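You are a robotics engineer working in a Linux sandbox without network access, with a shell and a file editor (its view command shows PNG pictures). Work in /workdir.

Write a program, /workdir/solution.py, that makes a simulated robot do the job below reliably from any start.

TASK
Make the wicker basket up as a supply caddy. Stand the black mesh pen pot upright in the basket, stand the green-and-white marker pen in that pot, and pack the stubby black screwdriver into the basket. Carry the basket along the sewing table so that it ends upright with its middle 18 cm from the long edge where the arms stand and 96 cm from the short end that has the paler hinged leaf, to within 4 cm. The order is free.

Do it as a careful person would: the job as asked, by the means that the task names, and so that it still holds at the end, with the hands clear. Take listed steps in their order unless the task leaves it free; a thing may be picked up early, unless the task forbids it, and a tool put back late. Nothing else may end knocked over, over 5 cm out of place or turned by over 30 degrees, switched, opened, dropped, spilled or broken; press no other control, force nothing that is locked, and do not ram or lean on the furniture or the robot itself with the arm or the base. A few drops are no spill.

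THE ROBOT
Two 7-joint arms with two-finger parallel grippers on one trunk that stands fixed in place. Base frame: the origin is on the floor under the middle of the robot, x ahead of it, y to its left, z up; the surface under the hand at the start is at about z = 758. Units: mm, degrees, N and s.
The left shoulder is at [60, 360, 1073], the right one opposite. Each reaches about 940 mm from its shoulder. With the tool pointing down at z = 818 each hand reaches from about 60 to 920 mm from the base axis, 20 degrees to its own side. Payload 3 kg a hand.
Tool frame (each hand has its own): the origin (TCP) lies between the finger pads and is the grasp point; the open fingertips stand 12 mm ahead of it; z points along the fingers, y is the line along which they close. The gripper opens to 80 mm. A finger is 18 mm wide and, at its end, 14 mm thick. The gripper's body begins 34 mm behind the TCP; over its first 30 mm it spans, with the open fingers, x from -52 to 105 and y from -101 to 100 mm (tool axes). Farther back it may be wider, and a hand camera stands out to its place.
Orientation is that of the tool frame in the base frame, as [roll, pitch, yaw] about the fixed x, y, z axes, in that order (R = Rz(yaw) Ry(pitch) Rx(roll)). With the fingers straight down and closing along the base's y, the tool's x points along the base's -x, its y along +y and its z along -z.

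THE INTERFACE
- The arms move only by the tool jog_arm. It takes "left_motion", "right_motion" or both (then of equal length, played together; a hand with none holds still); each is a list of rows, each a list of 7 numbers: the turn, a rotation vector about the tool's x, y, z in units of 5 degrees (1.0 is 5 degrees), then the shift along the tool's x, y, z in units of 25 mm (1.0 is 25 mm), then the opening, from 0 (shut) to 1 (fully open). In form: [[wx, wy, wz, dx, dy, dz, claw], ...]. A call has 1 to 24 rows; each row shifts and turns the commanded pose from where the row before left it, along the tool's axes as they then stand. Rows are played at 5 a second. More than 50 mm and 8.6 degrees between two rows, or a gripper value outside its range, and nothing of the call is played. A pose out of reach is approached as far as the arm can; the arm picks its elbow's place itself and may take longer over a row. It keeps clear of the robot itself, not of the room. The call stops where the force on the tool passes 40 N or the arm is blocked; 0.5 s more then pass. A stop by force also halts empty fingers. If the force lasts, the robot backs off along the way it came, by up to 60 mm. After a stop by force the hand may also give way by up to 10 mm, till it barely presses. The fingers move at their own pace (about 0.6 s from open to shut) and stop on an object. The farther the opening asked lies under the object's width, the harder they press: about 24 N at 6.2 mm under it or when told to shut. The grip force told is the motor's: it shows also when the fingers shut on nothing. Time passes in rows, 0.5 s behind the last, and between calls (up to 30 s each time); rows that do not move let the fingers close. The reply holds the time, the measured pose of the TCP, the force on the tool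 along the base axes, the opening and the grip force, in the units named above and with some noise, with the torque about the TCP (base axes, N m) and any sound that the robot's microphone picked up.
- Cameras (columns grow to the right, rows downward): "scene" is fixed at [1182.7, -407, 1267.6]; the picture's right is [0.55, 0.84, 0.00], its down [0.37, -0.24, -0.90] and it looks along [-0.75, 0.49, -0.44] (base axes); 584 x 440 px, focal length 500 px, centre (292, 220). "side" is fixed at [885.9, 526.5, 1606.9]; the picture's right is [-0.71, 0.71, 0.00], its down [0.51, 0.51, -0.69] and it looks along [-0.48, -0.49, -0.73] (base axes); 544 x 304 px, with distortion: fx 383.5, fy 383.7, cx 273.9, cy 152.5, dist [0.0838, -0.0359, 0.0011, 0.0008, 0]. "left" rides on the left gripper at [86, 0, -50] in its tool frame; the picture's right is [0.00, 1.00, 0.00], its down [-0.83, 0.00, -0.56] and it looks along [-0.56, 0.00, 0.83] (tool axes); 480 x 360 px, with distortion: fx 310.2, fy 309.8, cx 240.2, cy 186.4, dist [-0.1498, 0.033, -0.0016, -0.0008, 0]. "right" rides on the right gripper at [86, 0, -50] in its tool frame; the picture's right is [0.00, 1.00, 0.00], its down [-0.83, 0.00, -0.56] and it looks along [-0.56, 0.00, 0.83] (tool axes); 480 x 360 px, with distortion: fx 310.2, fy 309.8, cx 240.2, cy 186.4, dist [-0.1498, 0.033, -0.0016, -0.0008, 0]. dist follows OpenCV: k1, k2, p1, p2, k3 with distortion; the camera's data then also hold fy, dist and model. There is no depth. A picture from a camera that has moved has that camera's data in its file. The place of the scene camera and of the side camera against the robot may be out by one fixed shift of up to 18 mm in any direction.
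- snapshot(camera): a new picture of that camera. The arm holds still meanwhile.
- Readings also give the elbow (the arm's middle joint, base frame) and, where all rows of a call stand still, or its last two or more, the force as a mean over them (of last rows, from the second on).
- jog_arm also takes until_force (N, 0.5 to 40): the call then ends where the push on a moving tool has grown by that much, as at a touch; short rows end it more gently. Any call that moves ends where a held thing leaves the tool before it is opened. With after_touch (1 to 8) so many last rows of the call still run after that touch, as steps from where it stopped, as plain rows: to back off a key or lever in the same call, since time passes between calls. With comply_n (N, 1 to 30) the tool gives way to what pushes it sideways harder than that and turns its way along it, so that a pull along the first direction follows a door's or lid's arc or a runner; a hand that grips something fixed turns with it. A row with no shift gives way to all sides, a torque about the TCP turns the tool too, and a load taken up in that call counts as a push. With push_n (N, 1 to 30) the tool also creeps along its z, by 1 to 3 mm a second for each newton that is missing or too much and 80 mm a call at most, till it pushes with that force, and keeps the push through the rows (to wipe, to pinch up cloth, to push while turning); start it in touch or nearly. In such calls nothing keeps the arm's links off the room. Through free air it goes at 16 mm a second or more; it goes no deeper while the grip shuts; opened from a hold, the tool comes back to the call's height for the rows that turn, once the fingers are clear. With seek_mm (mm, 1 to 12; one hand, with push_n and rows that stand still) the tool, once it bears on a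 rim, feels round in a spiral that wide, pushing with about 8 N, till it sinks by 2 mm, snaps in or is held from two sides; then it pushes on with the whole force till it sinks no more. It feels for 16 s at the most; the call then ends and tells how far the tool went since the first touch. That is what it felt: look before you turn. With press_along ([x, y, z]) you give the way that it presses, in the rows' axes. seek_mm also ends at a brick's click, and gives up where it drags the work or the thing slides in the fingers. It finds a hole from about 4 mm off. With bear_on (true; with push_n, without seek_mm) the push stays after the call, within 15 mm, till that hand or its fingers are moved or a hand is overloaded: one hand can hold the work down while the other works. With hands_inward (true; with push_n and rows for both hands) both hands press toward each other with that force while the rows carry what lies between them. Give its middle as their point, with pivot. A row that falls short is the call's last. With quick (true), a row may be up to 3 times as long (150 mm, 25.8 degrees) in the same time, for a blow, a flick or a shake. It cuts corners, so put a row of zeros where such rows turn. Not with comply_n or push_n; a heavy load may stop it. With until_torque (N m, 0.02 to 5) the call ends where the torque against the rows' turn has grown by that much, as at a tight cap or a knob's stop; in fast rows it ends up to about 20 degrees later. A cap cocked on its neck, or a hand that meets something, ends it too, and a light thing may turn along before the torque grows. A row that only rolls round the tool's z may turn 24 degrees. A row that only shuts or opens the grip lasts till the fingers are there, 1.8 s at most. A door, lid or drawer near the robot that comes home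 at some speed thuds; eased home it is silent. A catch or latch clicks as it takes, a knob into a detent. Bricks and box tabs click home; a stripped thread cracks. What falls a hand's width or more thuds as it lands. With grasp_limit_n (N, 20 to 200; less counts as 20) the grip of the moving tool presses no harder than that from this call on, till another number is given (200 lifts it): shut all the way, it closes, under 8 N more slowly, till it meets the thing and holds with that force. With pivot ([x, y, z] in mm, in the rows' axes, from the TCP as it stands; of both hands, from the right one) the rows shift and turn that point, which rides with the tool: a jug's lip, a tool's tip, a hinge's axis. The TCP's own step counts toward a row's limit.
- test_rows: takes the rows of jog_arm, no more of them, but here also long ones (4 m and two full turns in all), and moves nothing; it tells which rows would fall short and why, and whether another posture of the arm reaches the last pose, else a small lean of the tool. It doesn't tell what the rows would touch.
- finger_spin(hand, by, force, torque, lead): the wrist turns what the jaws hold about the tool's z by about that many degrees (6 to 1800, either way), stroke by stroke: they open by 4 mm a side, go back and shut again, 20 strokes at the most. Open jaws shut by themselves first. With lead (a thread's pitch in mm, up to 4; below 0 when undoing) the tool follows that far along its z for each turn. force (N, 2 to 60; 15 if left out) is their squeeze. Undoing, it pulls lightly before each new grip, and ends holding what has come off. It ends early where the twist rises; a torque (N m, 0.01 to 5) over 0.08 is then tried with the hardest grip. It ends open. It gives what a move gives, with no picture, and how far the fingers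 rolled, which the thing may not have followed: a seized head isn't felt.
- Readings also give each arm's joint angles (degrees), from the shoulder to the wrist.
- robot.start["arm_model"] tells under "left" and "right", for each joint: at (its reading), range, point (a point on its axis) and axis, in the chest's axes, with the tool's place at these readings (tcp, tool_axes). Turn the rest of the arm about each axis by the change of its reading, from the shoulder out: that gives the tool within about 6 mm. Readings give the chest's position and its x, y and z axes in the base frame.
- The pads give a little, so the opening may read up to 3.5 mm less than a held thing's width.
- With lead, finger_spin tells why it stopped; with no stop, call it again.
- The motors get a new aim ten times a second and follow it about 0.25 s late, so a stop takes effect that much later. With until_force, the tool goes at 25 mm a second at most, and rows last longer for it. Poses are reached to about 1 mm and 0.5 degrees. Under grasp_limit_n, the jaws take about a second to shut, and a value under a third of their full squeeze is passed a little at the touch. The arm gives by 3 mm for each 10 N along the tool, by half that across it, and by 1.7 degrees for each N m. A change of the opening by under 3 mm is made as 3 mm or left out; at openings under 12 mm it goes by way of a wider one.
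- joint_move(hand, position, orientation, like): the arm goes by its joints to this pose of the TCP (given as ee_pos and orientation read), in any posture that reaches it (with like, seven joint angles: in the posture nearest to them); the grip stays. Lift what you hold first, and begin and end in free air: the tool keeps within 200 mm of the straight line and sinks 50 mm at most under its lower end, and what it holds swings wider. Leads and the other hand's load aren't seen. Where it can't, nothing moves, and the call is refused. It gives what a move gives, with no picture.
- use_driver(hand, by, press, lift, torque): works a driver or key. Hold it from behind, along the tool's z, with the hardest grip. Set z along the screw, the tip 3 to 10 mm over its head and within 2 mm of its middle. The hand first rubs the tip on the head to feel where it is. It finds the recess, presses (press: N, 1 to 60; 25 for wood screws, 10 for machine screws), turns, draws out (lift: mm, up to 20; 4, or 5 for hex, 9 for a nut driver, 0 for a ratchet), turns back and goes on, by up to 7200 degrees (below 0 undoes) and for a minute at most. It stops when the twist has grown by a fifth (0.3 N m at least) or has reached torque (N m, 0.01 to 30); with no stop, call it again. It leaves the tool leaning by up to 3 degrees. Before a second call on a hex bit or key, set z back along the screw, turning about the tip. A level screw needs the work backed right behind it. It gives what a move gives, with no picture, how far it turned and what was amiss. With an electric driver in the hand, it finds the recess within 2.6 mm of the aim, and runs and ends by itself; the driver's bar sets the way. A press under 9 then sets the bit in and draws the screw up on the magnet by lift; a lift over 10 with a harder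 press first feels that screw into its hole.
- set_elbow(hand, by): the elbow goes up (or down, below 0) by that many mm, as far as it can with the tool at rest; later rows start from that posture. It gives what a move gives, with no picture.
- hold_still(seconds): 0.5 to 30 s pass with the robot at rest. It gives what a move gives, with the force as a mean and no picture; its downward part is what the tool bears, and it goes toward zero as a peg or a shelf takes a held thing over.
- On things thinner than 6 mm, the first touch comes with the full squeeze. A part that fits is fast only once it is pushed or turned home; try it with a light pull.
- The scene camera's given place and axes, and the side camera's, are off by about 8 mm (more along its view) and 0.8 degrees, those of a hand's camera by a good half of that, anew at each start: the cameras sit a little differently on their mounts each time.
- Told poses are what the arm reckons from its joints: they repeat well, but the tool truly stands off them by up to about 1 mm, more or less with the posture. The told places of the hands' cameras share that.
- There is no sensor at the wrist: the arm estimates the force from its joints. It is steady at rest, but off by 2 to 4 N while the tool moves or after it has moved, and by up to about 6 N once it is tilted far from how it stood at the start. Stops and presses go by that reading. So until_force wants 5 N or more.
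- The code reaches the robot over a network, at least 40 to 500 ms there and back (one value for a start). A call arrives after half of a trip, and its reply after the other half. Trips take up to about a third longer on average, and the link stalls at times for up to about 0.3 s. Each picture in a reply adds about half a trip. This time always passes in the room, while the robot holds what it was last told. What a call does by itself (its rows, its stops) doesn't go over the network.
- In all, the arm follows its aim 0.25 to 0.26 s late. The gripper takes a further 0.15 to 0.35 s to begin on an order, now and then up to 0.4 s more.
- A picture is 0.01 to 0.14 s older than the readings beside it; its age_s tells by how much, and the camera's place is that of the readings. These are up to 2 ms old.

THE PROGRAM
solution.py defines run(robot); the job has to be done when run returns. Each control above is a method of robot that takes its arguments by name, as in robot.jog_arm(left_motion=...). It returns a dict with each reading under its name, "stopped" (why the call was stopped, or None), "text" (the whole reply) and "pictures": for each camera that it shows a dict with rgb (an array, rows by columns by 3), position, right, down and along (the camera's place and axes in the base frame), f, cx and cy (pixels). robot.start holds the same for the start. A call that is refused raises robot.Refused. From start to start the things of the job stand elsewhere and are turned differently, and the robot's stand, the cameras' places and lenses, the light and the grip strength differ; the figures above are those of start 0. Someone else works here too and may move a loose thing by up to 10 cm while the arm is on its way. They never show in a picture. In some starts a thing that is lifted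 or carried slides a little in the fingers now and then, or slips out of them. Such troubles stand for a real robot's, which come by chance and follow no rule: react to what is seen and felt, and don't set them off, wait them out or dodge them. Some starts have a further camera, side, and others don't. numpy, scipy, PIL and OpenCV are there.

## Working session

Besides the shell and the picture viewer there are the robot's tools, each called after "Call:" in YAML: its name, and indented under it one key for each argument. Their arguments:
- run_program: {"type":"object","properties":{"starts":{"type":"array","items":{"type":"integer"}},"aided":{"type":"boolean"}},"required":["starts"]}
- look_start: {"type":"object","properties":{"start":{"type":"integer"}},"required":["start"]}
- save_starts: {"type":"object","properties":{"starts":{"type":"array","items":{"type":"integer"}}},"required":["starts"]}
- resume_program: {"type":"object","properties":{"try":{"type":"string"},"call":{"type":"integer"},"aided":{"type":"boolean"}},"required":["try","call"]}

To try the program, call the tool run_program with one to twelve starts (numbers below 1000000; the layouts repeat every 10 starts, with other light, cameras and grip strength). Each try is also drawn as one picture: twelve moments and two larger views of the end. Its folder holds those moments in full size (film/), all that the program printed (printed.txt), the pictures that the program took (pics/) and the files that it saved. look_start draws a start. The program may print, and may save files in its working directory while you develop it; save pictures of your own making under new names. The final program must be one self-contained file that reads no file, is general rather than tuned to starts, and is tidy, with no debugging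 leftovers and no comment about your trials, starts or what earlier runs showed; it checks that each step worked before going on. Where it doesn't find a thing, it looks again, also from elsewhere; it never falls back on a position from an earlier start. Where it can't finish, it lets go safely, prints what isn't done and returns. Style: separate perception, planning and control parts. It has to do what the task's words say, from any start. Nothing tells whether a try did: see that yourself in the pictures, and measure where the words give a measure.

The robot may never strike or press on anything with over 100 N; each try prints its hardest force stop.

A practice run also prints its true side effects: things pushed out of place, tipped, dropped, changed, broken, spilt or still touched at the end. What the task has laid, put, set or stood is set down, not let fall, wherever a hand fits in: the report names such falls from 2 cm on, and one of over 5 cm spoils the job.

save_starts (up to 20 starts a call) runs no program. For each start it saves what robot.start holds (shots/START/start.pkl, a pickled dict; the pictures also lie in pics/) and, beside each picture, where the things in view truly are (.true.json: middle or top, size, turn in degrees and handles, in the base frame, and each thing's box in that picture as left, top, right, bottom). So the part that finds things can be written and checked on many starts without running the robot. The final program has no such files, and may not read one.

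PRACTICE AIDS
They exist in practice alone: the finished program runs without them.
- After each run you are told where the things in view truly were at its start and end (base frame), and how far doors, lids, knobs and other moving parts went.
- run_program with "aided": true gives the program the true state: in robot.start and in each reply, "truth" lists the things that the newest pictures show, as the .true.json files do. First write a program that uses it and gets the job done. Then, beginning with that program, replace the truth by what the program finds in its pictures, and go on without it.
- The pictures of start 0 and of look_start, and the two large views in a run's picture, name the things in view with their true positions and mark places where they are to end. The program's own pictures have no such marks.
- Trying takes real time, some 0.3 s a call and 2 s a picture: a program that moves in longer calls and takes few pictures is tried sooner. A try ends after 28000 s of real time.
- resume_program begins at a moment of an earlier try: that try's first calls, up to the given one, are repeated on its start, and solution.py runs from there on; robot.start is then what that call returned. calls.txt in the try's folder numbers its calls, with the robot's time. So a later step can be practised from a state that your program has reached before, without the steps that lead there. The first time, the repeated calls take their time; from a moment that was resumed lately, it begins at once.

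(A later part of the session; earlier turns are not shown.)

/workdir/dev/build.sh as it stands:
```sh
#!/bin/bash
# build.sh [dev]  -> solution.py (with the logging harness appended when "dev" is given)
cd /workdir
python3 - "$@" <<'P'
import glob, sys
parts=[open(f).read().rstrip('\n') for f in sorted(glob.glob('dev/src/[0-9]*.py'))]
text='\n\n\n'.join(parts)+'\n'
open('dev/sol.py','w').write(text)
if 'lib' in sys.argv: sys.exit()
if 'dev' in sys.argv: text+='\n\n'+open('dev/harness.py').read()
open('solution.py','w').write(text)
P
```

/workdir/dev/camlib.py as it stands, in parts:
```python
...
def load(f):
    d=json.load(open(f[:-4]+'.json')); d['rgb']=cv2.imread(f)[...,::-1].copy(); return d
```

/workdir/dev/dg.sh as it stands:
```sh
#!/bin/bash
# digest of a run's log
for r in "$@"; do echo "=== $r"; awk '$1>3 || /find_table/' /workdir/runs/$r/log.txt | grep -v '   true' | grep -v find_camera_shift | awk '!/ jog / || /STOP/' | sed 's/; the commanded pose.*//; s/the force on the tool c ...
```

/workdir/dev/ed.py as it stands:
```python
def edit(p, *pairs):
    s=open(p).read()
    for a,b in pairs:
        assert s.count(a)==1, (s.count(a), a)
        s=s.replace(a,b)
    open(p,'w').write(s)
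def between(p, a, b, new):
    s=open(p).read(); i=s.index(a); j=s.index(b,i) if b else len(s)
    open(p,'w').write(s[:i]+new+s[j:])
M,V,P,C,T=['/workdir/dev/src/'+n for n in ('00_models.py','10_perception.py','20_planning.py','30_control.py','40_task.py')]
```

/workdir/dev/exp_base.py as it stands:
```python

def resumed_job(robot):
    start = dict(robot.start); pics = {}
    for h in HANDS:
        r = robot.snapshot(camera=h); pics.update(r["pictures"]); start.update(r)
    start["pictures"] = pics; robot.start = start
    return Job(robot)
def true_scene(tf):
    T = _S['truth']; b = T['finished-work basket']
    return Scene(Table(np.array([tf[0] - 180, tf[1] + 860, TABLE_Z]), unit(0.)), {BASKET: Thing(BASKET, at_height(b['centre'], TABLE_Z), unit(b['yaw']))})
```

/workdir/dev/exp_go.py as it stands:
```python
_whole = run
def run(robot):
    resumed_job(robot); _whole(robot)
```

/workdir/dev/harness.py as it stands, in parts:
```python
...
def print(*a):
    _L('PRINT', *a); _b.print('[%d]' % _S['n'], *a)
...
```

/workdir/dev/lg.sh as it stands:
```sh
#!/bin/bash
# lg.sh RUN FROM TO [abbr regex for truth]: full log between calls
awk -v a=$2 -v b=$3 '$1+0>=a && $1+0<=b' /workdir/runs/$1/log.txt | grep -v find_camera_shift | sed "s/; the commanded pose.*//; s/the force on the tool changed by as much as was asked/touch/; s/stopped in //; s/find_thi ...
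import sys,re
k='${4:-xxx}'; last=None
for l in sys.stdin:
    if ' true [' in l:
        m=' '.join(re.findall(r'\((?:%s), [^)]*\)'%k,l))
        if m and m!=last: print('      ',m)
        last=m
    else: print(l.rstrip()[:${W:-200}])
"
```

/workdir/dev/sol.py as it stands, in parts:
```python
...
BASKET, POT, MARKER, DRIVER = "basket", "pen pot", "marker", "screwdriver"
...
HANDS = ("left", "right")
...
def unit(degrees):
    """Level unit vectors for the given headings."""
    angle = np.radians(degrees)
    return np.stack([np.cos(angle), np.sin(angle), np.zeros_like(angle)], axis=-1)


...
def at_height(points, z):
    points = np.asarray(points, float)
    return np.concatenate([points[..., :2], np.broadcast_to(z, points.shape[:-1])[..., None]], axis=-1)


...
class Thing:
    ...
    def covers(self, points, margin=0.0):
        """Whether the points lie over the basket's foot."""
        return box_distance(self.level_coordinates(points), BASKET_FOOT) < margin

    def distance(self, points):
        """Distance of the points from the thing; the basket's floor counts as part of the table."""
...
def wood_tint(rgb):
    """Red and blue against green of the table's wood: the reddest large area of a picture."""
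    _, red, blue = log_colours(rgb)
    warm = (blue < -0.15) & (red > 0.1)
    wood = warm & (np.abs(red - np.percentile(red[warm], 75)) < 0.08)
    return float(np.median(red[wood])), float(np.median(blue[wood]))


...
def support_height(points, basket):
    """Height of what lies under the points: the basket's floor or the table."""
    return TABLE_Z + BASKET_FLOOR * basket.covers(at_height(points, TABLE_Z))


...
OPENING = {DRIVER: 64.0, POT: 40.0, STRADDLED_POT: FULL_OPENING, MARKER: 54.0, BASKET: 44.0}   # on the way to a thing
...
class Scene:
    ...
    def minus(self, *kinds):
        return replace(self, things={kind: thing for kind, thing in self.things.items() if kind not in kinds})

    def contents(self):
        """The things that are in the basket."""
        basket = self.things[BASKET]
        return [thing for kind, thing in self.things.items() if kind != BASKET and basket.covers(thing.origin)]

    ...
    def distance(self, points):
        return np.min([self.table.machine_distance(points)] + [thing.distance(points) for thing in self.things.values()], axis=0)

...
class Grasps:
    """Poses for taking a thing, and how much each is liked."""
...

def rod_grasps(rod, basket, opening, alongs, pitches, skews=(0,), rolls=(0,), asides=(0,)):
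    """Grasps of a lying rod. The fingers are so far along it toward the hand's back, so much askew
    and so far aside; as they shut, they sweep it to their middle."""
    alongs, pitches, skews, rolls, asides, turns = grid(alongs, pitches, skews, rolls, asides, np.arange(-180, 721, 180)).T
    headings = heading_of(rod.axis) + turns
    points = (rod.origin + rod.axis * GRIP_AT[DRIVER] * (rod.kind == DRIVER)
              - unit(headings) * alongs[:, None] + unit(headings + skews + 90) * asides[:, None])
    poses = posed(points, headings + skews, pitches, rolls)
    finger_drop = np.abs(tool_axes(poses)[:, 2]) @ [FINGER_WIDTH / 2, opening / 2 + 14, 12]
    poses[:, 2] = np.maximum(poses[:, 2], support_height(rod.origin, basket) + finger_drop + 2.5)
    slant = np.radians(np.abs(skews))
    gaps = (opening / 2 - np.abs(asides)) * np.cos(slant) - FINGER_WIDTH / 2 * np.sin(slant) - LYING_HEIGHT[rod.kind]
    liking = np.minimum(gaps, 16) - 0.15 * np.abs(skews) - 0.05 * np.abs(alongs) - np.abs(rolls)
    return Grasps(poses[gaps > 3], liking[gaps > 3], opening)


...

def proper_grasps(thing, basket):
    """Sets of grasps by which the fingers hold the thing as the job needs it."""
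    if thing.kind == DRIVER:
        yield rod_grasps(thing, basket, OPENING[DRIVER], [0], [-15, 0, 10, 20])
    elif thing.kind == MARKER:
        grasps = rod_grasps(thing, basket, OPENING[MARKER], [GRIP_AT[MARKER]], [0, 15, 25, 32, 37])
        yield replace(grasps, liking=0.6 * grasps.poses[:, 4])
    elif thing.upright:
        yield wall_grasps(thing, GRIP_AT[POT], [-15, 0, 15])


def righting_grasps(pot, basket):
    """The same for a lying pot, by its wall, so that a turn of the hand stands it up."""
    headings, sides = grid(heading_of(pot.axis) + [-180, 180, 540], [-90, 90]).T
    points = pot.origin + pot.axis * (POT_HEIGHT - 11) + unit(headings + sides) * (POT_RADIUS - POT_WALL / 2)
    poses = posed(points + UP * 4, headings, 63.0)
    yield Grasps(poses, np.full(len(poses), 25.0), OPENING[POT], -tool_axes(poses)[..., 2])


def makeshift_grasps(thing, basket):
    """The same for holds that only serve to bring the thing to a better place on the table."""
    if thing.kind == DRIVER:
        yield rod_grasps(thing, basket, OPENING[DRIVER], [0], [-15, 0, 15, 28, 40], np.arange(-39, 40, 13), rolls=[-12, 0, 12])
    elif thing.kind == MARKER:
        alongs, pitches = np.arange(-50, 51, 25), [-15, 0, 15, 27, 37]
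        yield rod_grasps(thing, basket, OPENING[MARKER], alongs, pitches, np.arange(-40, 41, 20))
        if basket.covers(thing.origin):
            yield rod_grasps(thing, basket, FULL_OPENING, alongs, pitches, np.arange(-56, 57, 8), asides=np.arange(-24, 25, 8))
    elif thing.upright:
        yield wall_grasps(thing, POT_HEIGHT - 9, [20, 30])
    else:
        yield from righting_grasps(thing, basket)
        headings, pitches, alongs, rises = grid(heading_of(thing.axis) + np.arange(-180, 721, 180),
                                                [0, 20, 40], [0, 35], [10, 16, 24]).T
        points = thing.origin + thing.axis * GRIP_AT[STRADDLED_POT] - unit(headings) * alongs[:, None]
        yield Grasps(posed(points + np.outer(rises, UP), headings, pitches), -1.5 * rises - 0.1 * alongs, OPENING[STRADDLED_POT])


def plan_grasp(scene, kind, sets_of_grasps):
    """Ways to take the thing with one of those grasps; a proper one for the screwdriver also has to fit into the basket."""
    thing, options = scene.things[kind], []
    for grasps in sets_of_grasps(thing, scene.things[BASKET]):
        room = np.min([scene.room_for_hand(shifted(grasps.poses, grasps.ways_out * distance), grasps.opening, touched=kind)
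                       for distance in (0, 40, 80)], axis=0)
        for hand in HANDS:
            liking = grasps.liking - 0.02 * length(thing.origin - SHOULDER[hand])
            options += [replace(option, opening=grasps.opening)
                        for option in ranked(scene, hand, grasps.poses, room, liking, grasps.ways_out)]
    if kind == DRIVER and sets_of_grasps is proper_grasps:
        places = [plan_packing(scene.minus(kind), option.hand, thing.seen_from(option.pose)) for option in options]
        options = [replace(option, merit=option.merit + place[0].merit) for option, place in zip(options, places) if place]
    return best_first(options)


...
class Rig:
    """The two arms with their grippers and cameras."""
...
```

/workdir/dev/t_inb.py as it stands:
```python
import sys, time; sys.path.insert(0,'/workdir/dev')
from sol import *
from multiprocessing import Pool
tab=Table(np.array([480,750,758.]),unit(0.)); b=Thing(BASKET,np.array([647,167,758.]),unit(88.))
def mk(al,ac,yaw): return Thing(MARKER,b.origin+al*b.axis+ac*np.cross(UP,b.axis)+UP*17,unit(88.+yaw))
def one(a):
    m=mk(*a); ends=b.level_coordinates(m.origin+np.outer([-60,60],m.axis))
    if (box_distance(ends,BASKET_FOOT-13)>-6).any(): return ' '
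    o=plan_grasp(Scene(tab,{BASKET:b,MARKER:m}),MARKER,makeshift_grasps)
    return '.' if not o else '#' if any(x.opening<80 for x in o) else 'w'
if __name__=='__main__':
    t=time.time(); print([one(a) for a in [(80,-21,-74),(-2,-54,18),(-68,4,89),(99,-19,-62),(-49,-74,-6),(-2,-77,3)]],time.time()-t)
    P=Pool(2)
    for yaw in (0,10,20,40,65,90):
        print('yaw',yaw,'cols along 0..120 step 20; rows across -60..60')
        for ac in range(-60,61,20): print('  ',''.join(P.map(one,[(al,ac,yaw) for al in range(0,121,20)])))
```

```bash
cd /workdir/dev; cp -r src src_bak_e; cat > /tmp/e.py <<'EOF'
from ed import *
edit(P,
('''def rod_grasps(rod, basket, opening, alongs, pitches, skews=(0,), rolls=(0,), asides=(0,)):
    """Grasps of a lying rod. The fingers are so far along it toward the hand's back, so much askew
    and so far aside; as they shut, they sweep it to their middle."""
''','''def room_for_sweep(scene, rod, poses, headings):
    """How much room a rod that lies along these headings has left once the fingers, at each pose,
    have swept it in line with them. What it touches already does not count against it."""
    others, spheres = scene.minus(rod.kind), rod.spheres()
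    alongs = ((spheres[:, :3] - poses[:, None, :3]) * unit(headings)[:, None]).sum(axis=-1, keepdims=True)
    swept = at_height(poses[:, None, :3] + alongs * unit(poses[:, 3])[:, None], spheres[:, 2])
    before, after = ((others.distance(centres) - spheres[:, 3]).min(axis=-1) for centres in (spheres[:, :3], swept))
    return after - min(before, 0)


def rod_grasps(scene, rod, opening, alongs, pitches, skews=(0,), rolls=(0,), asides=(0,)):
    """Grasps of a lying rod. The fingers are so far along it toward the hand's back, so much askew
    and so far aside."""
'''),
('support_height(rod.origin, basket) + finger_drop','support_height(rod.origin, scene.things[BASKET]) + finger_drop'),
('''    return Grasps(poses[gaps > 3], liking[gaps > 3], opening)
''','''    usable = (gaps > 3) & (room_for_sweep(scene, rod, poses, headings) > -2)
    return Grasps(poses[usable], liking[usable], opening)
'''),
('def proper_grasps(thing, basket):','def proper_grasps(scene, thing):'),
('yield rod_grasps(thing, basket, OPENING[DRIVER], [0], [-15, 0, 10, 20])','yield rod_grasps(scene, thing, OPENING[DRIVER], [0], [-15, 0, 10, 20])'),
('grasps = rod_grasps(thing, basket, OPENING[MARKER]','grasps = rod_grasps(scene, thing, OPENING[MARKER]'),
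('def righting_grasps(pot, basket):','def righting_grasps(_, pot):'),
('def makeshift_grasps(thing, basket):','def makeshift_grasps(scene, thing):'),
('yield rod_grasps(thing, basket, OPENING[DRIVER], [0], [-15, 0, 15','yield rod_grasps(scene, thing, OPENING[DRIVER], [0], [-15, 0, 15'),
('yield rod_grasps(thing, basket, OPENING[MARKER], alongs','yield rod_grasps(scene, thing, OPENING[MARKER], alongs'),
('        if basket.covers(thing.origin):\n            yield rod_grasps(thing, basket,','        if thing in scene.contents():\n            yield rod_grasps(scene, thing,'),
('yield from righting_grasps(thing, basket)','yield from righting_grasps(scene, thing)'),
('sets_of_grasps(thing, scene.things[BASKET])','sets_of_grasps(scene, thing)'),
)
EOF
PYTHONPATH=. python3 /tmp/e.py; cd ..; python3 dev/t_inb.py > /tmp/before.txt; dev/build.sh lib; python3 dev/t_inb.py > /tmp/after.txt; paste /tmp/before.txt /tmp/after.txt | cut -c1-150
```

```text
[' ', 'w', 'w', ' ', ' ', ' '] 3.285463333129883	[' ', '.', 'w', ' ', ' ', ' '] 2.3108246326446533
yaw 0 cols along 0..120 step 20; rows across -60..60	yaw 0 cols along 0..120 step 20; rows across -60..60
   ....   	   ....   
   ....   	   ....   
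   wwww   	   www.   
   wwww   	   wwww   
   wwww   	   wwww   
   ....   	   ....   
   ....   	   ....   
yaw 10 cols along 0..120 step 20; rows across -60..60	yaw 10 cols along 0..120 step 20; rows across -60..60
   ....   	   ....   
   ww..   	   ww..   
   wwww   	   wwww   
   ####   	   ####   
   w###   	   wwww   
   wwww   	   ww..   
   ....   	   ....   
yaw 20 cols along 0..120 step 20; rows across -60..60	yaw 20 cols along 0..120 step 20; rows across -60..60
          	          
   www.   	   ww..   
   ###w   	   ###w   
   ####   	   ####   
   ####   	   ###w   
   ####   	   www.   
          	          
yaw 40 cols along 0..120 step 20; rows across -60..60	yaw 40 cols along 0..120 step 20; rows across -60..60
          	          
          	          
   ##ww.  	   ##ww.  
   ####w  	   ####w  
   ####w  	   ####w  
          	          
          	          
yaw 65 cols along 0..120 step 20; rows across -60..60	yaw 65 cols along 0..120 step 20; rows across -60..60
          	          
          	          
   ###w.. 	   ###w.. 
   ####.. 	   ####.. 
   ####w  	   ###ww  
          	          
          	          
yaw 90 cols along 0..120 step 20; rows across -60..60	yaw 90 cols along 0..120 step 20; rows across -60..60
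          	          
          	          
          	          
   ###w...	   ###w...
          	          
          	          
          	          
```

```bash
cd /workdir; cat > /tmp/tint.py <<'EOF'
import sys,glob,json; sys.path.insert(0,'/workdir/dev')
from sol import *
from PIL import Image
rows=[]
for d in sorted(glob.glob('runs/02[1-4]_start*')):
    out=[]
    for h,n in (('left','002'),('right','003')):
        try:
            a=wood_tint(np.array(Image.open(f'{d}/pics/000_{h}.png').convert('RGB'))); b=wood_tint(np.array(Image.open(f'{d}/pics/{n}_{h}.png').convert('RGB')))
            out.append('%s %.2f %.2f | %+.2f %+.2f'%(h[0],a[0],a[1],b[0]-a[0],b[1]-a[1]))
        except Exception as e: out.append(str(e)[:20])
    print(d[5:],*out,sep='   ')
EOF
python3 /tmp/tint.py
```

```text
021_start20   l 0.47 -0.42 | -0.03 +0.02   r 0.52 -0.44 | +0.02 -0.03
021_start21   l 0.51 -0.54 | -0.00 +0.02   r 0.50 -0.49 | +0.02 -0.04
021_start22   l 0.37 -0.34 | -0.01 +0.02   r 0.42 -0.38 | +0.01 -0.02
021_start23   l 0.49 -0.46 | -0.01 +0.02   r 0.49 -0.48 | +0.02 -0.03
021_start24   l 0.48 -0.49 | -0.01 +0.02   r 0.46 -0.46 | +0.00 -0.00
021_start25   l 0.42 -0.44 | -0.01 +0.02   r 0.41 -0.39 | +0.01 -0.01
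022_start40   l 0.52 -0.48 | -0.02 +0.03   r 0.44 -0.44 | +0.01 -0.02
022_start41   l 0.45 -0.41 | -0.00 +0.02   r 0.48 -0.42 | +0.01 -0.01
022_start42   l 0.53 -0.47 | -0.05 +0.07   r 0.51 -0.46 | +0.01 -0.01
022_start43   l 0.52 -0.54 | -0.03 +0.05   r 0.49 -0.49 | +0.00 -0.01
022_start44   l 0.41 -0.38 | -0.01 +0.01   r 0.51 -0.42 | +0.01 -0.02
022_start45   l 0.47 -0.43 | -0.01 +0.02   r 0.46 -0.43 | +0.01 -0.01
022_start46   l 0.48 -0.41 | -0.01 +0.03   r 0.46 -0.39 | +0.01 -0.02
022_start47   l 0.49 -0.49 | -0.03 +0.04   r 0.51 -0.49 | +0.01 -0.03
022_start48   l 0.49 -0.44 | -0.00 +0.02   r 0.49 -0.46 | +0.01 -0.01
022_start49   l 0.47 -0.46 | -0.02 +0.03   r 0.56 -0.56 | +0.00 -0.01
023_start24   l 0.48 -0.49 | -0.01 +0.02   r 0.46 -0.46 | +0.00 -0.00
023_start42   l 0.53 -0.47 | -0.05 +0.07   r 0.51 -0.46 | +0.01 -0.01
023_start50   l 0.50 -0.52 | -0.01 +0.03   r 0.50 -0.54 | +0.01 -0.03
023_start51   l 0.52 -0.50 | -0.01 +0.02   r 0.51 -0.48 | +0.01 -0.01
023_start52   l 0.45 -0.38 | -0.01 +0.02   r 0.46 -0.39 | +0.01 -0.01
023_start53   l 0.46 -0.48 | -0.00 +0.02   r 0.42 -0.44 | +0.01 -0.02
023_start54   l 0.46 -0.49 | -0.01 +0.02   r 0.63 -0.63 | +0.00 +0.00
023_start55   l 0.45 -0.43 | +0.01 +0.01   r 0.46 -0.44 | +0.00 -0.01
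023_start56   l 0.50 -0.48 | -0.00 +0.01   r 0.49 -0.51 | +0.01 -0.02
023_start57   l 0.43 -0.39 | -0.01 +0.02   r 0.44 -0.38 | +0.01 -0.02
023_start58   l 0.48 -0.45 | -0.01 +0.02   r 0.50 -0.45 | +0.00 -0.01
023_start59   l 0.47 -0.43 | +0.01 -0.00   r 0.51 -0.44 | +0.00 -0.01
024_start1000   l 0.52 -0.46 | -0.03 +0.05   r 0.50 -0.46 | +0.01 -0.01
024_start1001   l 0.47 -0.46 | -0.01 +0.03   r 0.55 -0.51 | +0.01 -0.02
024_start1002   l 0.46 -0.42 | +0.00 +0.01   r 0.51 -0.50 | +0.00 -0.01
024_start1003   l 0.45 -0.41 | -0.01 +0.03   r 0.48 -0.42 | +0.00 -0.01
024_start1004   l 0.47 -0.43 | -0.01 +0.03   r 0.52 -0.48 | +0.01 -0.02
024_start1005   l 0.47 -0.47 | -0.00 +0.02   r 0.47 -0.48 | +0.02 -0.04
024_start1006   l 0.46 -0.45 | -0.01 +0.03   r 0.60 -0.57 | +0.00 -0.01
024_start1007   l 0.51 -0.52 | -0.01 +0.01   r 0.52 -0.53 | +0.00 -0.01
024_start1008   l 0.43 -0.42 | -0.01 +0.03   r 0.53 -0.45 | +0.02 -0.03
024_start1009   l 0.47 -0.42 | +0.00 +0.01   r 0.44 -0.39 | +0.01 -0.02
```

```bash
cd /workdir; cat runs/023_start55/pics/000_left.json | head -c 600; echo; cat > dev/exp.sh <<'EOF'
#!/bin/bash
# exp.sh FILE RUN...: solution.py = library + experiment (defines run) + harness; the wood tints are those of the runs' start pictures
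cd /workdir; dev/build.sh lib; f=$1; shift
python3 - "$@" > /tmp/tints.py <<'P'
import sys, json; sys.path.insert(0,'dev')
from sol import *
from PIL import Image
T={}
for r in sys.argv[1:]:
    for h in HANDS:
        T[h, round(json.load(open(f'runs/{r}/pics/000_{h}.json'))['f'],1)]=wood_tint(np.array(Image.open(f'runs/{r}/pics/000_{h}.png').convert('RGB')))
print('TINTS =',T)
print('''_init = Rig.__init__
def _init2(s, robot):
    _init(s, robot)
    for h in HANDS: s.tints[h] = TINTS.get((h, round(robot.start["pictures"][h]["f"], 1)), s.tints[h])
Rig.__init__ = _init2''')
P
(cat dev/sol.py /tmp/tints.py dev/exp_base.py $f dev/harness.py) > solution.py
EOF
dev/exp.sh dev/exp_go.py 023_start55 021_start20 021_start25 018_start36 018_start37 018_start39; cat /tmp/tints.py
```

```text
{"position": [524.3, 297.0, 1181.1], "right": [-0.0023, 1.0, -0.001], "down": [0.8244, 0.0025, 0.5659], "along": [0.5659, 0.0004, -0.8244], "f": 310.2, "cx": 240.2, "cy": 186.4, "fy": 309.8, "dist": [-0.1498, 0.033, -0.0016, -0.0008, 0], "model": "radial", "age_s": 0.043}
TINTS = {('left', 310.2): (0.4249763488769531, -0.40542638301849365), ('right', 310.2): (0.46433043479919434, -0.4167592525482178)}
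_init = Rig.__init__
def _init2(s, robot):
    _init(s, robot)
    for h in HANDS: s.tints[h] = TINTS.get((h, round(robot.start["pictures"][h]["f"], 1)), s.tints[h])
Rig.__init__ = _init2
```

```bash
cd /workdir; dev/exp.sh dev/exp_go.py 023_start55; cat /tmp/tints.py | head -1; sed -n 80,90p runs/023_start55/calls.txt
```

```text
TINTS = {('left', 310.2): (0.4544715881347656, -0.4346346855163574), ('right', 310.2): (0.46154356002807617, -0.44053149223327637)}
80 152.5 s jog_arm
81 154.4 s jog_arm
82 156.1 s jog_arm
83 157.7 s jog_arm
84 158.6 s test_rows
85 164.1 s jog_arm
86 165.6 s jog_arm
87 170.9 s jog_arm
88 171.1 s test_rows
89 173.9 s jog_arm
90 174.1 s snapshot
```

Call:
resume_program:
  try: "023_start55"
  call: 86
  aided: true

```text
start 55: the program ran to its end; ended at 551 s after 196 calls; force stops 0; side effects: none; picture: runs/031_start55/film.png
truly, at the start (base frame, mm): pen pot middle [579.0, 404.0, 807.0], turned 75.0 degrees; basket top [647.0, 167.0, 766.0], turned 88.0 degrees; marker pen middle [596.0, -359.0, 767.0], turned -7.0 degrees; stubby screwdriver middle [829.0, -216.0, 774.0], turned 103.0 degrees; finished-work basket middle [647.0, 167.0, 808.0], turned 88.0 degrees; table front top [660.0, -110.0, 758.0], turned -90.0 degrees; mobile phone middle [835.0, -365.0, 762.0], turned -86.0 degrees
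truly, at the end (base frame, mm): pen pot middle [660.0, -164.0, 815.0], turned 107.0 degrees; basket top [653.0, -205.0, 766.0], turned 89.0 degrees; marker pen middle [670.0, -148.0, 836.0], turned -120.0 degrees; stubby screwdriver middle [609.0, -225.0, 782.0], turned 19.0 degrees; finished-work basket middle [653.0, -205.0, 808.0], turned 89.0 degrees; table front top [660.0, -110.0, 758.0], turned -90.0 degrees
truly, parts that move: thread take-up lever slides from -35 (shut) to 12 (open) mm: -0 at the start, -0 to -0 on the way, -0 at the end; foot pressure screw turns from -180 (shut) to 180 (open) degrees: 0 at the start, 0 to 0 on the way, 0 at the end; needle bar slides from -3 (shut) to 29 (open) mm: 7.7 at the start, 7.7 to 7.7 on the way, 7.7 at the end; thread tension dial turns from -120 (shut) to 120 (open) degrees: 0 at the start, 0 to 0 on the way, 0 at the end; presser foot slides from 0 (shut) to 10 (open) mm: 1 at the start, 1 to 1 on the way, 1 at the end; stitch length lever turns from 30 (shut) to -28 (open) degrees: 22 at the start, 22 to 22 on the way, 22 at the end; hand crank turns from 0 (shut) to 360 (open) degrees: -0 at the start, -0 to -0 on the way, -0 at the end; hand wheel turns from 0 (shut) to 360 (open) degrees: -0 at the start, -0 to -0 on the way, -0 at the end
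[131] Setback: the marker has left the right hand.
[196] Done: the caddy is made up and stands at its place.
```

```bash
cd /workdir; W=150 dev/dg.sh 031_start55 | head -70
```

```text
=== 031_start55
 5 171.5 find_table (([488.5, 751. , 758. ]), (-0.12499999999999997), 'goal', ([ 666.4, -209.4, 758. ]), [660.0, -110.0, 758.0]) 0.2s
 5 171.5 v1 pen pot score 0.69 at [658.8 221.6 815. ] hd 0 el 90 ERR [10.8 -5.4 0. ] 0 (tilt 0) 0.1s
 5 171.5 v2 pen pot score 0.55 at [656.2 261.2 806. ] hd 82 el 0 ERR [ 8.2 34.2 -9. ] 0 (tilt 0) 0.8s
 5 171.5 v3 pen pot score 0.71 at [652.9 233.6 815. ] hd 0 el 90 ERR [4.9 6.6 0. ] 0 (tilt 0) 0.1s
 5 171.5 v4 pen pot score 0.42 at [ 812.8 -368. 798. ] hd 174 el 0 ERR [ 164.8 -595. -17. ] 0 (tilt 0) 0.7s
 5 171.5 v1 screwdriver score 0.49 at [648.7 138.7 782. ] hd 2 el 0 ERR [ 5.7 -5.3 0. ] 4 (tilt 0) 0.4s
 5 171.5 v2 screwdriver score 0.49 at [694.9 258.5 782. ] hd 39 el 0 ERR [ 51.9 114.5 0. ] 41 (tilt 0) 0.2s
 5 171.5 v3 screwdriver score 0.25 at [507.1 325. 774. ] hd 98 el 0 ERR [-135.9 181. -8. ] -80 (tilt 0) 0.2s
 5 171.5 v4 screwdriver score 0.59 at [ 904.3 -242.4 774. ] hd -54 el 0 ERR [ 261.3 -386.4 -8. ] -52 (tilt 0) 0.2s
 5 171.5 v1 marker score 0.84 at [735.8 156.5 775. ] hd 91 el 0 ERR [11.8 -5.5 1. ] -0 (tilt 145) 0.2s
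 5 171.5 v2 marker score 0.45 at [733. 174.5 775. ] hd 87 el 0 ERR [ 9. 12.5 1. ] -4 (tilt 145) 0.2s
 5 171.5 v3 marker score 0.63 at [730.3 168.5 775. ] hd 89 el 0 ERR [6.3 6.5 1. ] -2 (tilt 145) 0.2s
 5 171.5 v4 marker score 0.00 at [624.9 226.6 842.5] hd -180 el -90 ERR [-99.1 64.6 68.5] 89 (tilt 145) 0.1s
 5 171.5 >> review
 5 171.5 >> locate basket
 5 171.5 >> look_at [661.5 190.6 758. ] 
 8 181.5 v5 basket score 0.91 at [649. 167.4 758. ] hd 89 el 0 ERR [2. 0.4] 1 (tilt 0) 0.1s
 8 181.5 >> locate screwdriver
 11 185.6 v6 screwdriver score 0.39 at [671.4 236. 782. ] hd -54 el 0 ERR [28.4 92. 0. ] -52 (tilt 0) 0.2s
 11 185.6 v7 screwdriver score 0.58 at [ 903.3 -242.4 774. ] hd -52 el 0 ERR [ 260.3 -386.4 -8. ] -50 (tilt 0) 0.2s
 11 185.6 >> look_at [ 903.3 -242.4 758. ] 
 15 194.4 v8 screwdriver score 0.34 at [ 890.8 -371.4 774. ] hd -162 el 0 ERR [ 247.8 -515.4 -8. ] 20 (tilt 0) 0.2s
 19 202.6 v9 screwdriver score 0.53 at [650.2 141.7 782. ] hd 0 el 0 ERR [ 7.2 -2.3 0. ] 2 (tilt 0) 0.2s
 19 202.6 v10 screwdriver score 0.35 at [ 814.1 -359.2 774. ] hd 18 el 0 ERR [ 171.1 -503.2 -8. ] 20 (tilt 0) 0.1s
 19 202.6 >> look_at [650.2 141.7 758. ] 
 22 206.5 v11 screwdriver score 0.75 at [645.2 144.2 782. ] hd -2 el 0 ERR [2.2 0.2 0. ] -0 (tilt 0) 0.1s
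 22 206.5 >> bring_within_reach marker
 22 206.5 >> tip_basket [-1. 0. 0.] 
 29 218.9 rim_in_place True 0.1s
 32 224.2 rim_in_place True 0.1s
 40 245.7 jog left 24 uf [653.3, 321.2, 858.3] [-171.3, 0.4, 178.5] F [0.7, -3.6, -1.8] o 7.7 q7 -11.9 STOP row 21 (left hand): touch
 40 245.7 jog right 24 uf [645.5, 14.5, 859.1] [171.8, 0.4, 178.3] F [0.0, 4.3, -3.2] o 7.7 q7 34.7 STOP row 21 (left hand): touch
 41 248.4 jog left 11 uf [653.6, 321.0, 840.1] [-170.6, 0.4, 178.4] F [2.3, -1.7, 0.6] o 8.3 q7 -13.4 STOP row 10 (left hand): touch
 42 251.1 jog right 9 uf [645.4, 15.1, 839.8] [171.9, 0.3, 178.4] F [1.3, 1.7, 0.6] o 7.7 q7 34.6 STOP row 9 (right hand): touch
 45 257.0 >> review
 45 257.0 >> locate basket
 45 257.0 >> look_at [648.9 167.5 758. ] 
 45 257.0 >> rest right
 49 265.1 v16 basket score 0.91 at [647.9 168.2 758. ] hd 89 el 0 ERR [0.9 0.2] 1 (tilt 0) 0.1s
 49 265.1 v16 pen pot score 0.79 at [600.5 229.6 815. ] hd 0 el 90 ERR [0.5 0.6 0. ] 0 (tilt 0) 0.1s
 49 265.1 v16 screwdriver score 0.78 at [581.5 146.5 782. ] hd -3 el 0 ERR [ 3.5 -0.5 0. ] -0 (tilt 0) 0.1s
 49 265.1 v16 marker score 1.00 at [658.8 167.4 775. ] hd 99 el 0 ERR [2.8 0.4 1. ] 1 (tilt 145) 0.2s
 49 265.1 >> bring_within_reach marker
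 49 265.1 >> pick_up pen pot 
 53 271.5 v17 pen pot score 0.71 at [604. 230.6 815. ] hd 0 el 90 ERR [4. 1.6 0. ] 0 (tilt 0) 0.1s
 55 275.1 v18 pen pot score 0.62 at [602.5 229.6 815. ] hd 0 el 90 ERR [2.5 0.6 0. ] 0 (tilt 0) 0.1s
 59 282.8 >> put_down left
 61 287.5 >> set_down [688.3 463.1 838.1 180. -0.3 0. ] 
 63 291.6 jog left 21 uf [688.8, 462.7, 861.6] [179.9, 0.4, 180.0] F [0.1, 2.0, 1.9] o 2.5 q7 -14.0 STOP row 10 (left hand): touch
 66 296.6 >> review
 66 296.6 >> locate pen pot
 66 296.6 >> look_at [688. 500.6 758. ] 
 69 300.2 v19 pen pot score 0.83 at [691. 499.1 807. ] hd 0 el 90 ERR [3. 0.1 0. ] 0 (tilt 0) 0.1s
 69 300.2 v19 pen pot score 0.83 at [691. 499.1 807. ] hd 0 el 90 ERR [3. 0.1 0. ] 0 (tilt 0) 0.1s
 69 300.2 >> bring_within_reach marker
 69 300.2 >> pick_up marker 
 73 305.7 v20 marker score 0.98 at [660.9 167.2 775. ] hd 98 el 0 ERR [3.9 1.2 1. ] 0 (tilt 145) 0.0s
 75 309.8 v21 marker score 0.91 at [661.6 166.5 775. ] hd 96 el 0 ERR [4.6 0.5 1. ] -1 (tilt 145) 0.0s
 79 318.1 >> put_down left
 82 324.9 >> set_down [ 647. -149.1 774.4 0. 15. 0. ] 
 84 331.0 jog left 21 uf [646.7, -148.6, 773.2] [-179.9, -15.2, -0.3] F [1.6, 0.2, 0.8] o 15.8 q7 -115.1 STOP row 20 (left hand): touch
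 87 336.1 >> review
 87 336.1 >> locate marker
 87 336.1 >> look_at [ 646.5 -149.3 758. ] 
 90 338.4 v22 marker score 1.00 at [ 642.5 -149.3 767. ] hd 0 el 0 ERR [ 2.5 -3.3 1. ] 0 (tilt 145) 0.0s
 90 338.4 >> put_in pen pot 
 90 338.4 >> watch right
 90 338.4 >> rest left
 94 351.6 >> pick_up pen pot 
```

View /workdir/runs/031_start55/film.png

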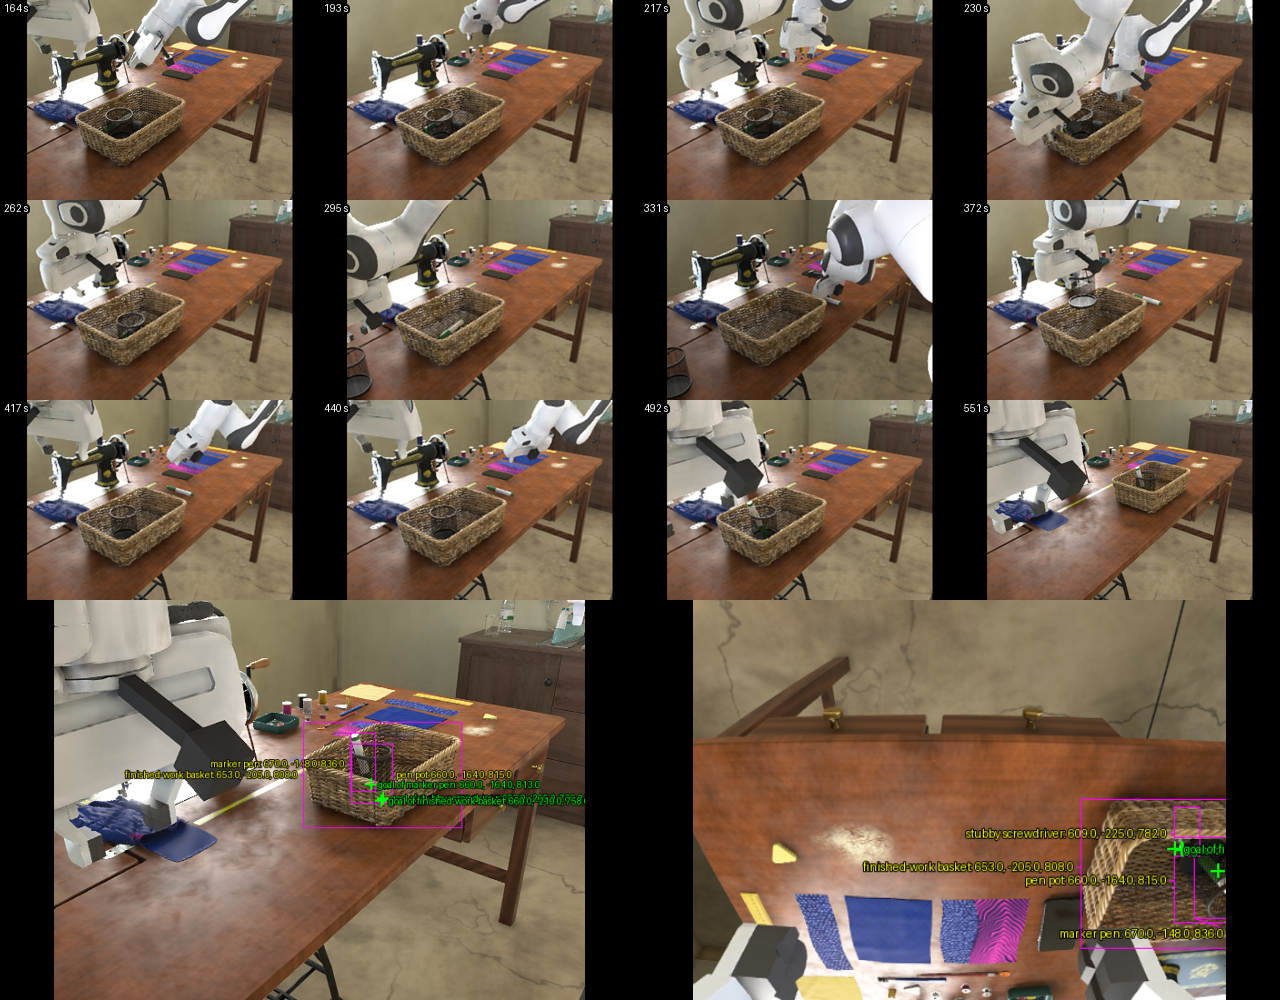

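```bash
cd /workdir; for r in 021_start20:94 021_start25:111 018_start36:118 018_start37:72 018_start39:118; do d=${r%:*}; c=${r#*:}; echo $r; sed -n "$((c-1)),$((c+2))p" runs/$d/calls.txt | tr '\n' ';'; echo; done; dev/exp.sh dev/exp_go.py 021_start20
```

```text
021_start20:94
93 190.6 s jog_arm;94 191.5 s jog_arm;95 192.9 s jog_arm;96 193.2 s test_rows;
021_start25:111
110 202.2 s jog_arm;111 202.9 s jog_arm;112 204.1 s jog_arm;113 210.3 s jog_arm;
018_start36:118
117 245.0 s jog_arm;118 245.8 s jog_arm;119 247.3 s jog_arm;120 250.8 s jog_arm;
018_start37:72
71 154.9 s jog_arm;72 156.0 s jog_arm;73 157.7 s jog_arm;74 158.1 s test_rows;
018_start39:118
117 263.7 s jog_arm;118 264.7 s jog_arm;119 266.1 s jog_arm;120 266.6 s test_rows;
```

Call:
resume_program:
  try: "021_start20"
  call: 95
  aided: true

```text
start 20: the program ran to its end; ended at 900 s after 346 calls; force stops 0; side effects: none; picture: runs/032_start20/film.png
truly, at the start (base frame, mm): pen pot middle [518.0, 365.0, 807.0], turned 29.0 degrees; basket top [660.0, 100.0, 766.0], turned -90.0 degrees; marker pen middle [718.0, -133.0, 767.0], turned 12.0 degrees; stubby screwdriver middle [683.0, -239.0, 774.0], turned -87.0 degrees; finished-work basket middle [660.0, 100.0, 808.0], turned -90.0 degrees; table front top [660.0, -60.0, 758.0], turned -90.0 degrees; mobile phone middle [835.0, -315.0, 762.0], turned -86.0 degrees
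truly, at the end (base frame, mm): pen pot middle [634.0, -201.0, 815.0], turned 48.0 degrees; basket top [652.0, -158.0, 766.0], turned -90.0 degrees; marker pen middle [625.0, -214.0, 836.0], turned -113.0 degrees; stubby screwdriver middle [633.0, -128.0, 775.0], turned 177.0 degrees; finished-work basket middle [652.0, -158.0, 808.0], turned -90.0 degrees; table front top [660.0, -60.0, 758.0], turned -90.0 degrees
truly, parts that move: foot pressure screw turns from -180 (shut) to 180 (open) degrees: 0 at the start, 0 to 0 on the way, 0 at the end; thread take-up lever slides from -35 (shut) to 12 (open) mm: -0 at the start, -0 to -0 on the way, -0 at the end; winder spindle turns from 0 (shut) to 360 (open) degrees: 0 at the start, 0 to 0 on the way, 0 at the end; needle bar slides from -3 (shut) to 29 (open) mm: 7.7 at the start, 7.7 to 7.7 on the way, 7.7 at the end; stitch length lever turns from 30 (shut) to -28 (open) degrees: 22 at the start, 22 to 22 on the way, 22 at the end; middle table drawer slides from 0 (shut) to 240 (open) mm: 0 at the start, 0 to 0 on the way, 0 at the end; hand crank turns from 0 (shut) to 360 (open) degrees: -0 at the start, -0 to -0 on the way, -0 at the end; hand wheel turns from 0 (shut) to 360 (open) degrees: -0 at the start, -0 to -0 on the way, -0 at the end
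[121] Setback: the hands cannot tip the basket.
[148] Setback: the hands cannot tip the basket.
[173] Setback: the hands cannot tip the basket.
[346] Done: the caddy is made up and stands at its place.
```

```bash
cd /workdir; dev/exp.sh dev/exp_go.py 021_start25
```

```text
(no output)
```

Call:
resume_program:
  try: "021_start25"
  call: 112
  aided: true

```text
start 25: the program ran to its end; ended at 526 s after 166 calls; force stops 0; side effects: none; picture: runs/033_start25/film.png
truly, at the start (base frame, mm): pen pot middle [579.0, 404.0, 807.0], turned 75.0 degrees; basket top [647.0, 167.0, 766.0], turned 88.0 degrees; marker pen middle [596.0, -359.0, 767.0], turned -7.0 degrees; stubby screwdriver middle [829.0, -216.0, 774.0], turned 103.0 degrees; finished-work basket middle [647.0, 167.0, 808.0], turned 88.0 degrees; table front top [660.0, -110.0, 758.0], turned -90.0 degrees
truly, at the end (base frame, mm): pen pot middle [604.0, -148.0, 815.0], turned 108.0 degrees; basket top [652.0, -208.0, 766.0], turned 89.0 degrees; marker pen middle [600.0, -130.0, 836.0], turned -72.0 degrees; stubby screwdriver middle [664.0, -233.0, 782.0], turned -180.0 degrees; finished-work basket middle [652.0, -208.0, 808.0], turned 89.0 degrees; table front top [660.0, -110.0, 758.0], turned -90.0 degrees
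truly, parts that move: thread take-up lever slides from -35 (shut) to 12 (open) mm: -0 at the start, -0 to -0 on the way, -0 at the end; foot pressure screw turns from -180 (shut) to 180 (open) degrees: 0 at the start, 0 to 0 on the way, 0 at the end; needle bar slides from -3 (shut) to 29 (open) mm: 7.7 at the start, 7.7 to 7.7 on the way, 7.7 at the end; hand crank turns from 0 (shut) to 360 (open) degrees: -0 at the start, -0 to -0 on the way, -0 at the end; winder spindle turns from 0 (shut) to 360 (open) degrees: 0 at the start, 0 to 0 on the way, 0 at the end; hand wheel turns from 0 (shut) to 360 (open) degrees: -0 at the start, -0 to -0 on the way, -0 at the end; stitch length lever turns from 30 (shut) to -28 (open) degrees: 22 at the start, 22 to 22 on the way, 22 at the end; bobbin winder lever turns from 0 (shut) to 50 (open) degrees: 0 at the start, 0 to 0 on the way, 0 at the end
[166] Done: the caddy is made up and stands at its place.
```

```bash
cd /workdir; W=150 dev/dg.sh 032_start20 | grep -v 'v[0-9]* \(pen pot\|screwdriver\)' | head -80
```

```text
=== 032_start20
 6 200.6 find_table (([481.5, 799.5, 758. ]), (0.024999999999999984), 'goal', ([ 661.9, -160.4, 758. ]), [660.0, -60.0, 758.0]) 0.2s
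 6 200.6 v1 marker score 0.91 at [641.2 42.2 775. ] hd 28 el 0 ERR [0.2 2.2 0. ] -0 (tilt 18) 0.1s
 6 200.6 v2 marker score 0.00 at [628.3 183.1 834.5] hd -180 el -90 ERR [-12.7 143.1 59.5] -28 (tilt 18) 0.1s
 6 200.6 v3 marker score 0.03 at [647.5 195.2 824.3] hd -64 el -58 ERR [ 6.5 155.2 49.3] 88 (tilt 18) 0.1s
 6 200.6 v4 marker score 0.00 at [628.3 183.1 834.5] hd -180 el -90 ERR [-12.7 143.1 59.5] -28 (tilt 18) 0.1s
 6 200.6 >> review
 6 200.6 >> locate basket
 6 200.6 >> look_at [710.6 85.3 758. ] 
 9 214.1 v5 basket score 0.91 at [662.6 138.6 758. ] hd 90 el 0 ERR [ 2.6 -0.4] -0 (tilt 0) 0.1s
 9 214.1 >> locate screwdriver
 12 219.3 >> look_at [827.3 173.7 758. ] 
 18 232.2 >> look_at [656.8 113.6 758. ] 
 21 236.6 >> bring_within_reach marker
 21 236.6 >> tip_basket [ 1. -0. 0.] 
 28 250.7 rim_in_place True 0.1s
 31 256.4 rim_in_place True 0.0s
 40 281.4 jog left 7 uf [688.0, 290.9, 840.9] [-171.5, 0.2, 179.9] F [1.2, -4.7, 1.7] o 7.7 q7 7.2 STOP row 6 (left hand): touch
 40 281.4 jog right 7 uf [636.8, -15.7, 841.3] [171.6, -0.1, -180.0] F [-2.7, 3.5, -2.6] o 7.7 q7 36.3 STOP row 6 (left hand): touch
 43 288.3 >> review
 43 288.3 >> locate basket
 43 288.3 >> look_at [662.1 137.3 758. ] 
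 43 288.3 >> rest right
 47 297.1 v16 basket score 0.90 at [660.6 138.8 758. ] hd 90 el 0 ERR [0.6 0.8] -0 (tilt 0) 0.1s
 47 297.1 v16 marker score 0.01 at [727.9 194.1 838.2] hd -159 el -69 ERR [ 42.9 163.1 64.2] -3 (tilt 54) 0.1s
 47 297.1 >> locate marker
 47 297.1 >> look_at [616.6 207.6 758. ] 
 50 300.3 v17 marker score 0.03 at [723.4 184.9 836.8] hd -1 el 66 ERR [ 38.4 153.9 62.8] -25 (tilt 54) 0.1s
 50 300.3 >> look_at [616.6 207.6 758. ] 
 53 302.8 v18 marker score 0.01 at [724.4 203.7 837.4] hd 175 el -68 ERR [ 39.4 172.7 63.4] -29 (tilt 54) 0.1s
 56 307.0 v19 marker score 0.02 at [716.6 195.3 833.1] hd -108 el -59 ERR [ 31.6 164.3 59.1] 48 (tilt 54) 0.1s
 56 307.0 v20 marker score 0.00 at [681.2 185.2 842.5] hd -180 el -90 ERR [ -3.8 154.2 68.5] -24 (tilt 54) 0.1s
 59 311.4 v21 marker score 0.99 at [684.7 34.9 775. ] hd 24 el 0 ERR [-0.3 3.9 1. ] 0 (tilt 54) 0.2s
 59 311.4 v22 marker score 0.00 at [681.2 185.2 842.5] hd -180 el -90 ERR [ -3.8 154.2 68.5] -24 (tilt 54) 0.1s
 59 311.4 >> look_at [684.7 34.9 758. ] 
 62 317.3 v23 marker score 1.00 at [685.9 33.4 775. ] hd 23 el 0 ERR [0.9 2.4 1. ] -2 (tilt 54) 0.1s
 62 317.3 >> bring_within_reach marker
 62 317.3 >> tip_basket [0. 1. 0.] 
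 69 333.1 rim_in_place True 0.1s
 72 338.5 rim_in_place True 0.0s
 81 367.1 jog left 19 uf [636.5, 294.6, 841.6] [-171.9, 0.3, 179.9] F [2.1, -4.9, 0.3] o 7.7 q7 9.1 STOP row 19 (left hand): touch
 81 367.1 jog right 19 uf [686.0, -12.2, 840.1] [171.7, 0.4, 179.9] F [-1.8, 1.4, -2.5] o 7.7 q7 34.0 STOP row 19 (left hand): touch
 84 372.3 >> review
 84 372.3 >> locate basket
 84 372.3 >> look_at [660.1 138.3 758. ] 
 84 372.3 >> rest right
 88 381.2 v28 basket score 0.91 at [661.1 142.8 758. ] hd 90 el 0 ERR [0.1 1.8] -0 (tilt 0) 0.1s
 88 381.2 >> locate screwdriver
 88 381.2 >> look_at [676.9 117.8 758. ] 
 91 383.9 >> look_at [676.9 117.8 758. ] 
 97 390.3 >> look_at [828.3 180.7 758. ] 
103 402.5 >> look_at [677.3 180.1 758. ] 
106 406.4 v36 marker score 1.00 at [631.8 215. 775. ] hd -75 el 0 ERR [-1.2 1. -1. ] -0 (tilt 108) 0.0s
106 406.4 >> bring_within_reach marker
106 406.4 >> tip_basket [ 1. -0. 0.] 
113 421.2 rim_in_place True 0.1s
116 426.7 rim_in_place True 0.0s
121 435.7 test right hand would fall short: row 14 (row 14: the arm is stretched; short by 3.0 mm and 4.0 degrees; another posture of the arm reaches 
121 435.7 PRINT Setback: the hands cannot tip the basket.
123 443.2 jog left 6 uf [611.8, 296.9, 840.7] [-171.3, -0.2, 179.3] F [1.2, -4.5, -0.4] o 7.7 q7 6.1 STOP row 4 (left hand): touch
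123 443.2 jog right 6 uf [710.3, -10.6, 841.5] [171.8, -0.3, 179.6] F [-2.2, 3.8, -3.1] o 7.7 q7 31.9 STOP row 4 (left hand): touch
126 449.4 >> review
126 449.4 >> locate basket
126 449.4 >> look_at [661.4 143.4 758. ] 
126 449.4 >> rest right
130 457.8 v41 basket score 0.90 at [660.4 144.9 758. ] hd 89 el 0 ERR [0.4 0.9] 0 (tilt 0) 0.1s
130 457.8 >> locate screwdriver
130 457.8 >> look_at [673.8 182.6 758. ] 
133 460.6 v42 marker score 1.00 at [631.5 216.9 775. ] hd -75 el 0 ERR [-1.5 1.9 -1. ] 1 (tilt 108) 0.2s
133 460.6 >> bring_within_reach marker
133 460.6 >> tip_basket [ 1. -0. 0.] 
140 474.7 rim_in_place True 0.1s
143 480.1 rim_in_place True 0.1s
148 489.1 test right hand would fall short: row 14 (row 14: the arm is stretched; short by 3.0 mm and 4.0 degrees; another posture of the arm reaches 
148 489.1 PRINT Setback: the hands cannot tip the basket.
149 494.1 jog left 24 uf [611.5, 299.0, 862.8] [-171.5, -0.2, 179.2] F [0.4, -5.3, -2.4] o 7.7 q7 5.5 STOP row 19 (left hand): touch
149 494.1 jog right 24 uf [707.8, -9.0, 862.7] [171.8, -0.3, 179.3] F [-2.1, 3.7, -2.0] o 7.7 q7 32.8 STOP row 19 (left hand): touch
150 497.0 jog left 13 uf [612.2, 299.9, 844.6] [-170.7, 0.5, 178.9] F [-1.1, -4.5, -0.5] o 7.9 q7 4.8 STOP row 11 (left hand): touch
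151 500.1 jog right 11 uf [706.8, -7.0, 840.5] [172.0, -0.2, 179.2] F [-3.3, 0.7, -0.1] o 7.7 q7 33.2 STOP row 11 (right hand): touch
154 505.3 >> review
```

```bash
cd /workdir; W=170 dev/dg.sh 032_start20 | grep  '>> \(tip\|pick\|put_\|bring\|carry\)\|PRINT' | head -60; dev/lg.sh 032_start20 20 22 'scr|mar|pen|bas' | cut -c1-400 | tail -5; cat runs/032_start20/log.txt | grep -n "true" | sed -n '1p;20p' | cut -c1-400
```

```text
 21 236.6 >> bring_within_reach marker
 21 236.6 >> tip_basket [ 1. -0. 0.] 
 62 317.3 >> bring_within_reach marker
 62 317.3 >> tip_basket [0. 1. 0.] 
106 406.4 >> bring_within_reach marker
106 406.4 >> tip_basket [ 1. -0. 0.] 
121 435.7 PRINT Setback: the hands cannot tip the basket.
133 460.6 >> bring_within_reach marker
133 460.6 >> tip_basket [ 1. -0. 0.] 
148 489.1 PRINT Setback: the hands cannot tip the basket.
158 513.1 >> bring_within_reach marker
158 513.1 >> tip_basket [ 1. -0. 0.] 
173 542.4 PRINT Setback: the hands cannot tip the basket.
182 564.6 >> bring_within_reach marker
182 564.6 >> pick_up pen pot 
192 586.3 >> put_down left
202 605.8 >> bring_within_reach marker
202 605.8 >> pick_up screwdriver 
212 626.7 >> put_down left
222 645.2 >> bring_within_reach marker
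222 645.2 >> pick_up marker 
232 665.5 >> put_down left
242 685.1 >> put_in screwdriver 
244 691.0 >> pick_up screwdriver 
270 745.3 >> put_in pen pot 
270 745.3 >> pick_up pen pot 
293 787.4 >> put_in marker 
293 787.4 >> pick_up marker 
321 841.2 >> carry [ 653.9 -156.4 758. ]
346 900.3 PRINT Done: the caddy is made up and stands at its place.
 20 236.6 jog left 9 [695.1, 135.8, 974.9] [179.8, -25.9, -150.4] F [-1.3, 0.6, -0.3] o 79.9 q7 47.7
       (bas, [660. 139. 808.], -90.0, 0) (pen, [655. 193. 815.], 59.0, 0) (mar, [641. 40. 775.], 28.0, 18) (scr, [656. 113. 782.], 3.0, 0)
 21 236.6 v11 screwdriver score 0.80 at [656.3 115.6 782. ] hd 1 el 0 ERR [0.3 2.6 0. ] -2 (tilt 0) 0.1s
 21 236.6 >> bring_within_reach marker
 21 236.6 >> tip_basket [ 1. -0. 0.]
5:  3 199.7    true [('bas', '[660. 139. 808.]', '-90.0', '0'), ('pen', '[655. 193. 815.]', '59.0', '0'), ('mar', '[641.  40. 775.]', '28.0', '18'), ('scr', '[656. 113. 782.]', '3.0', '0')]
95: 42 286.2    true [('bas', '[660. 138. 808.]', '-90.0', '0'), ('pen', '[709. 191. 815.]', '59.0', '0'), ('mar', '[685.  31. 774.]', '24.0', '54'), ('scr', '[676. 111. 782.]', '4.0', '0')]
```

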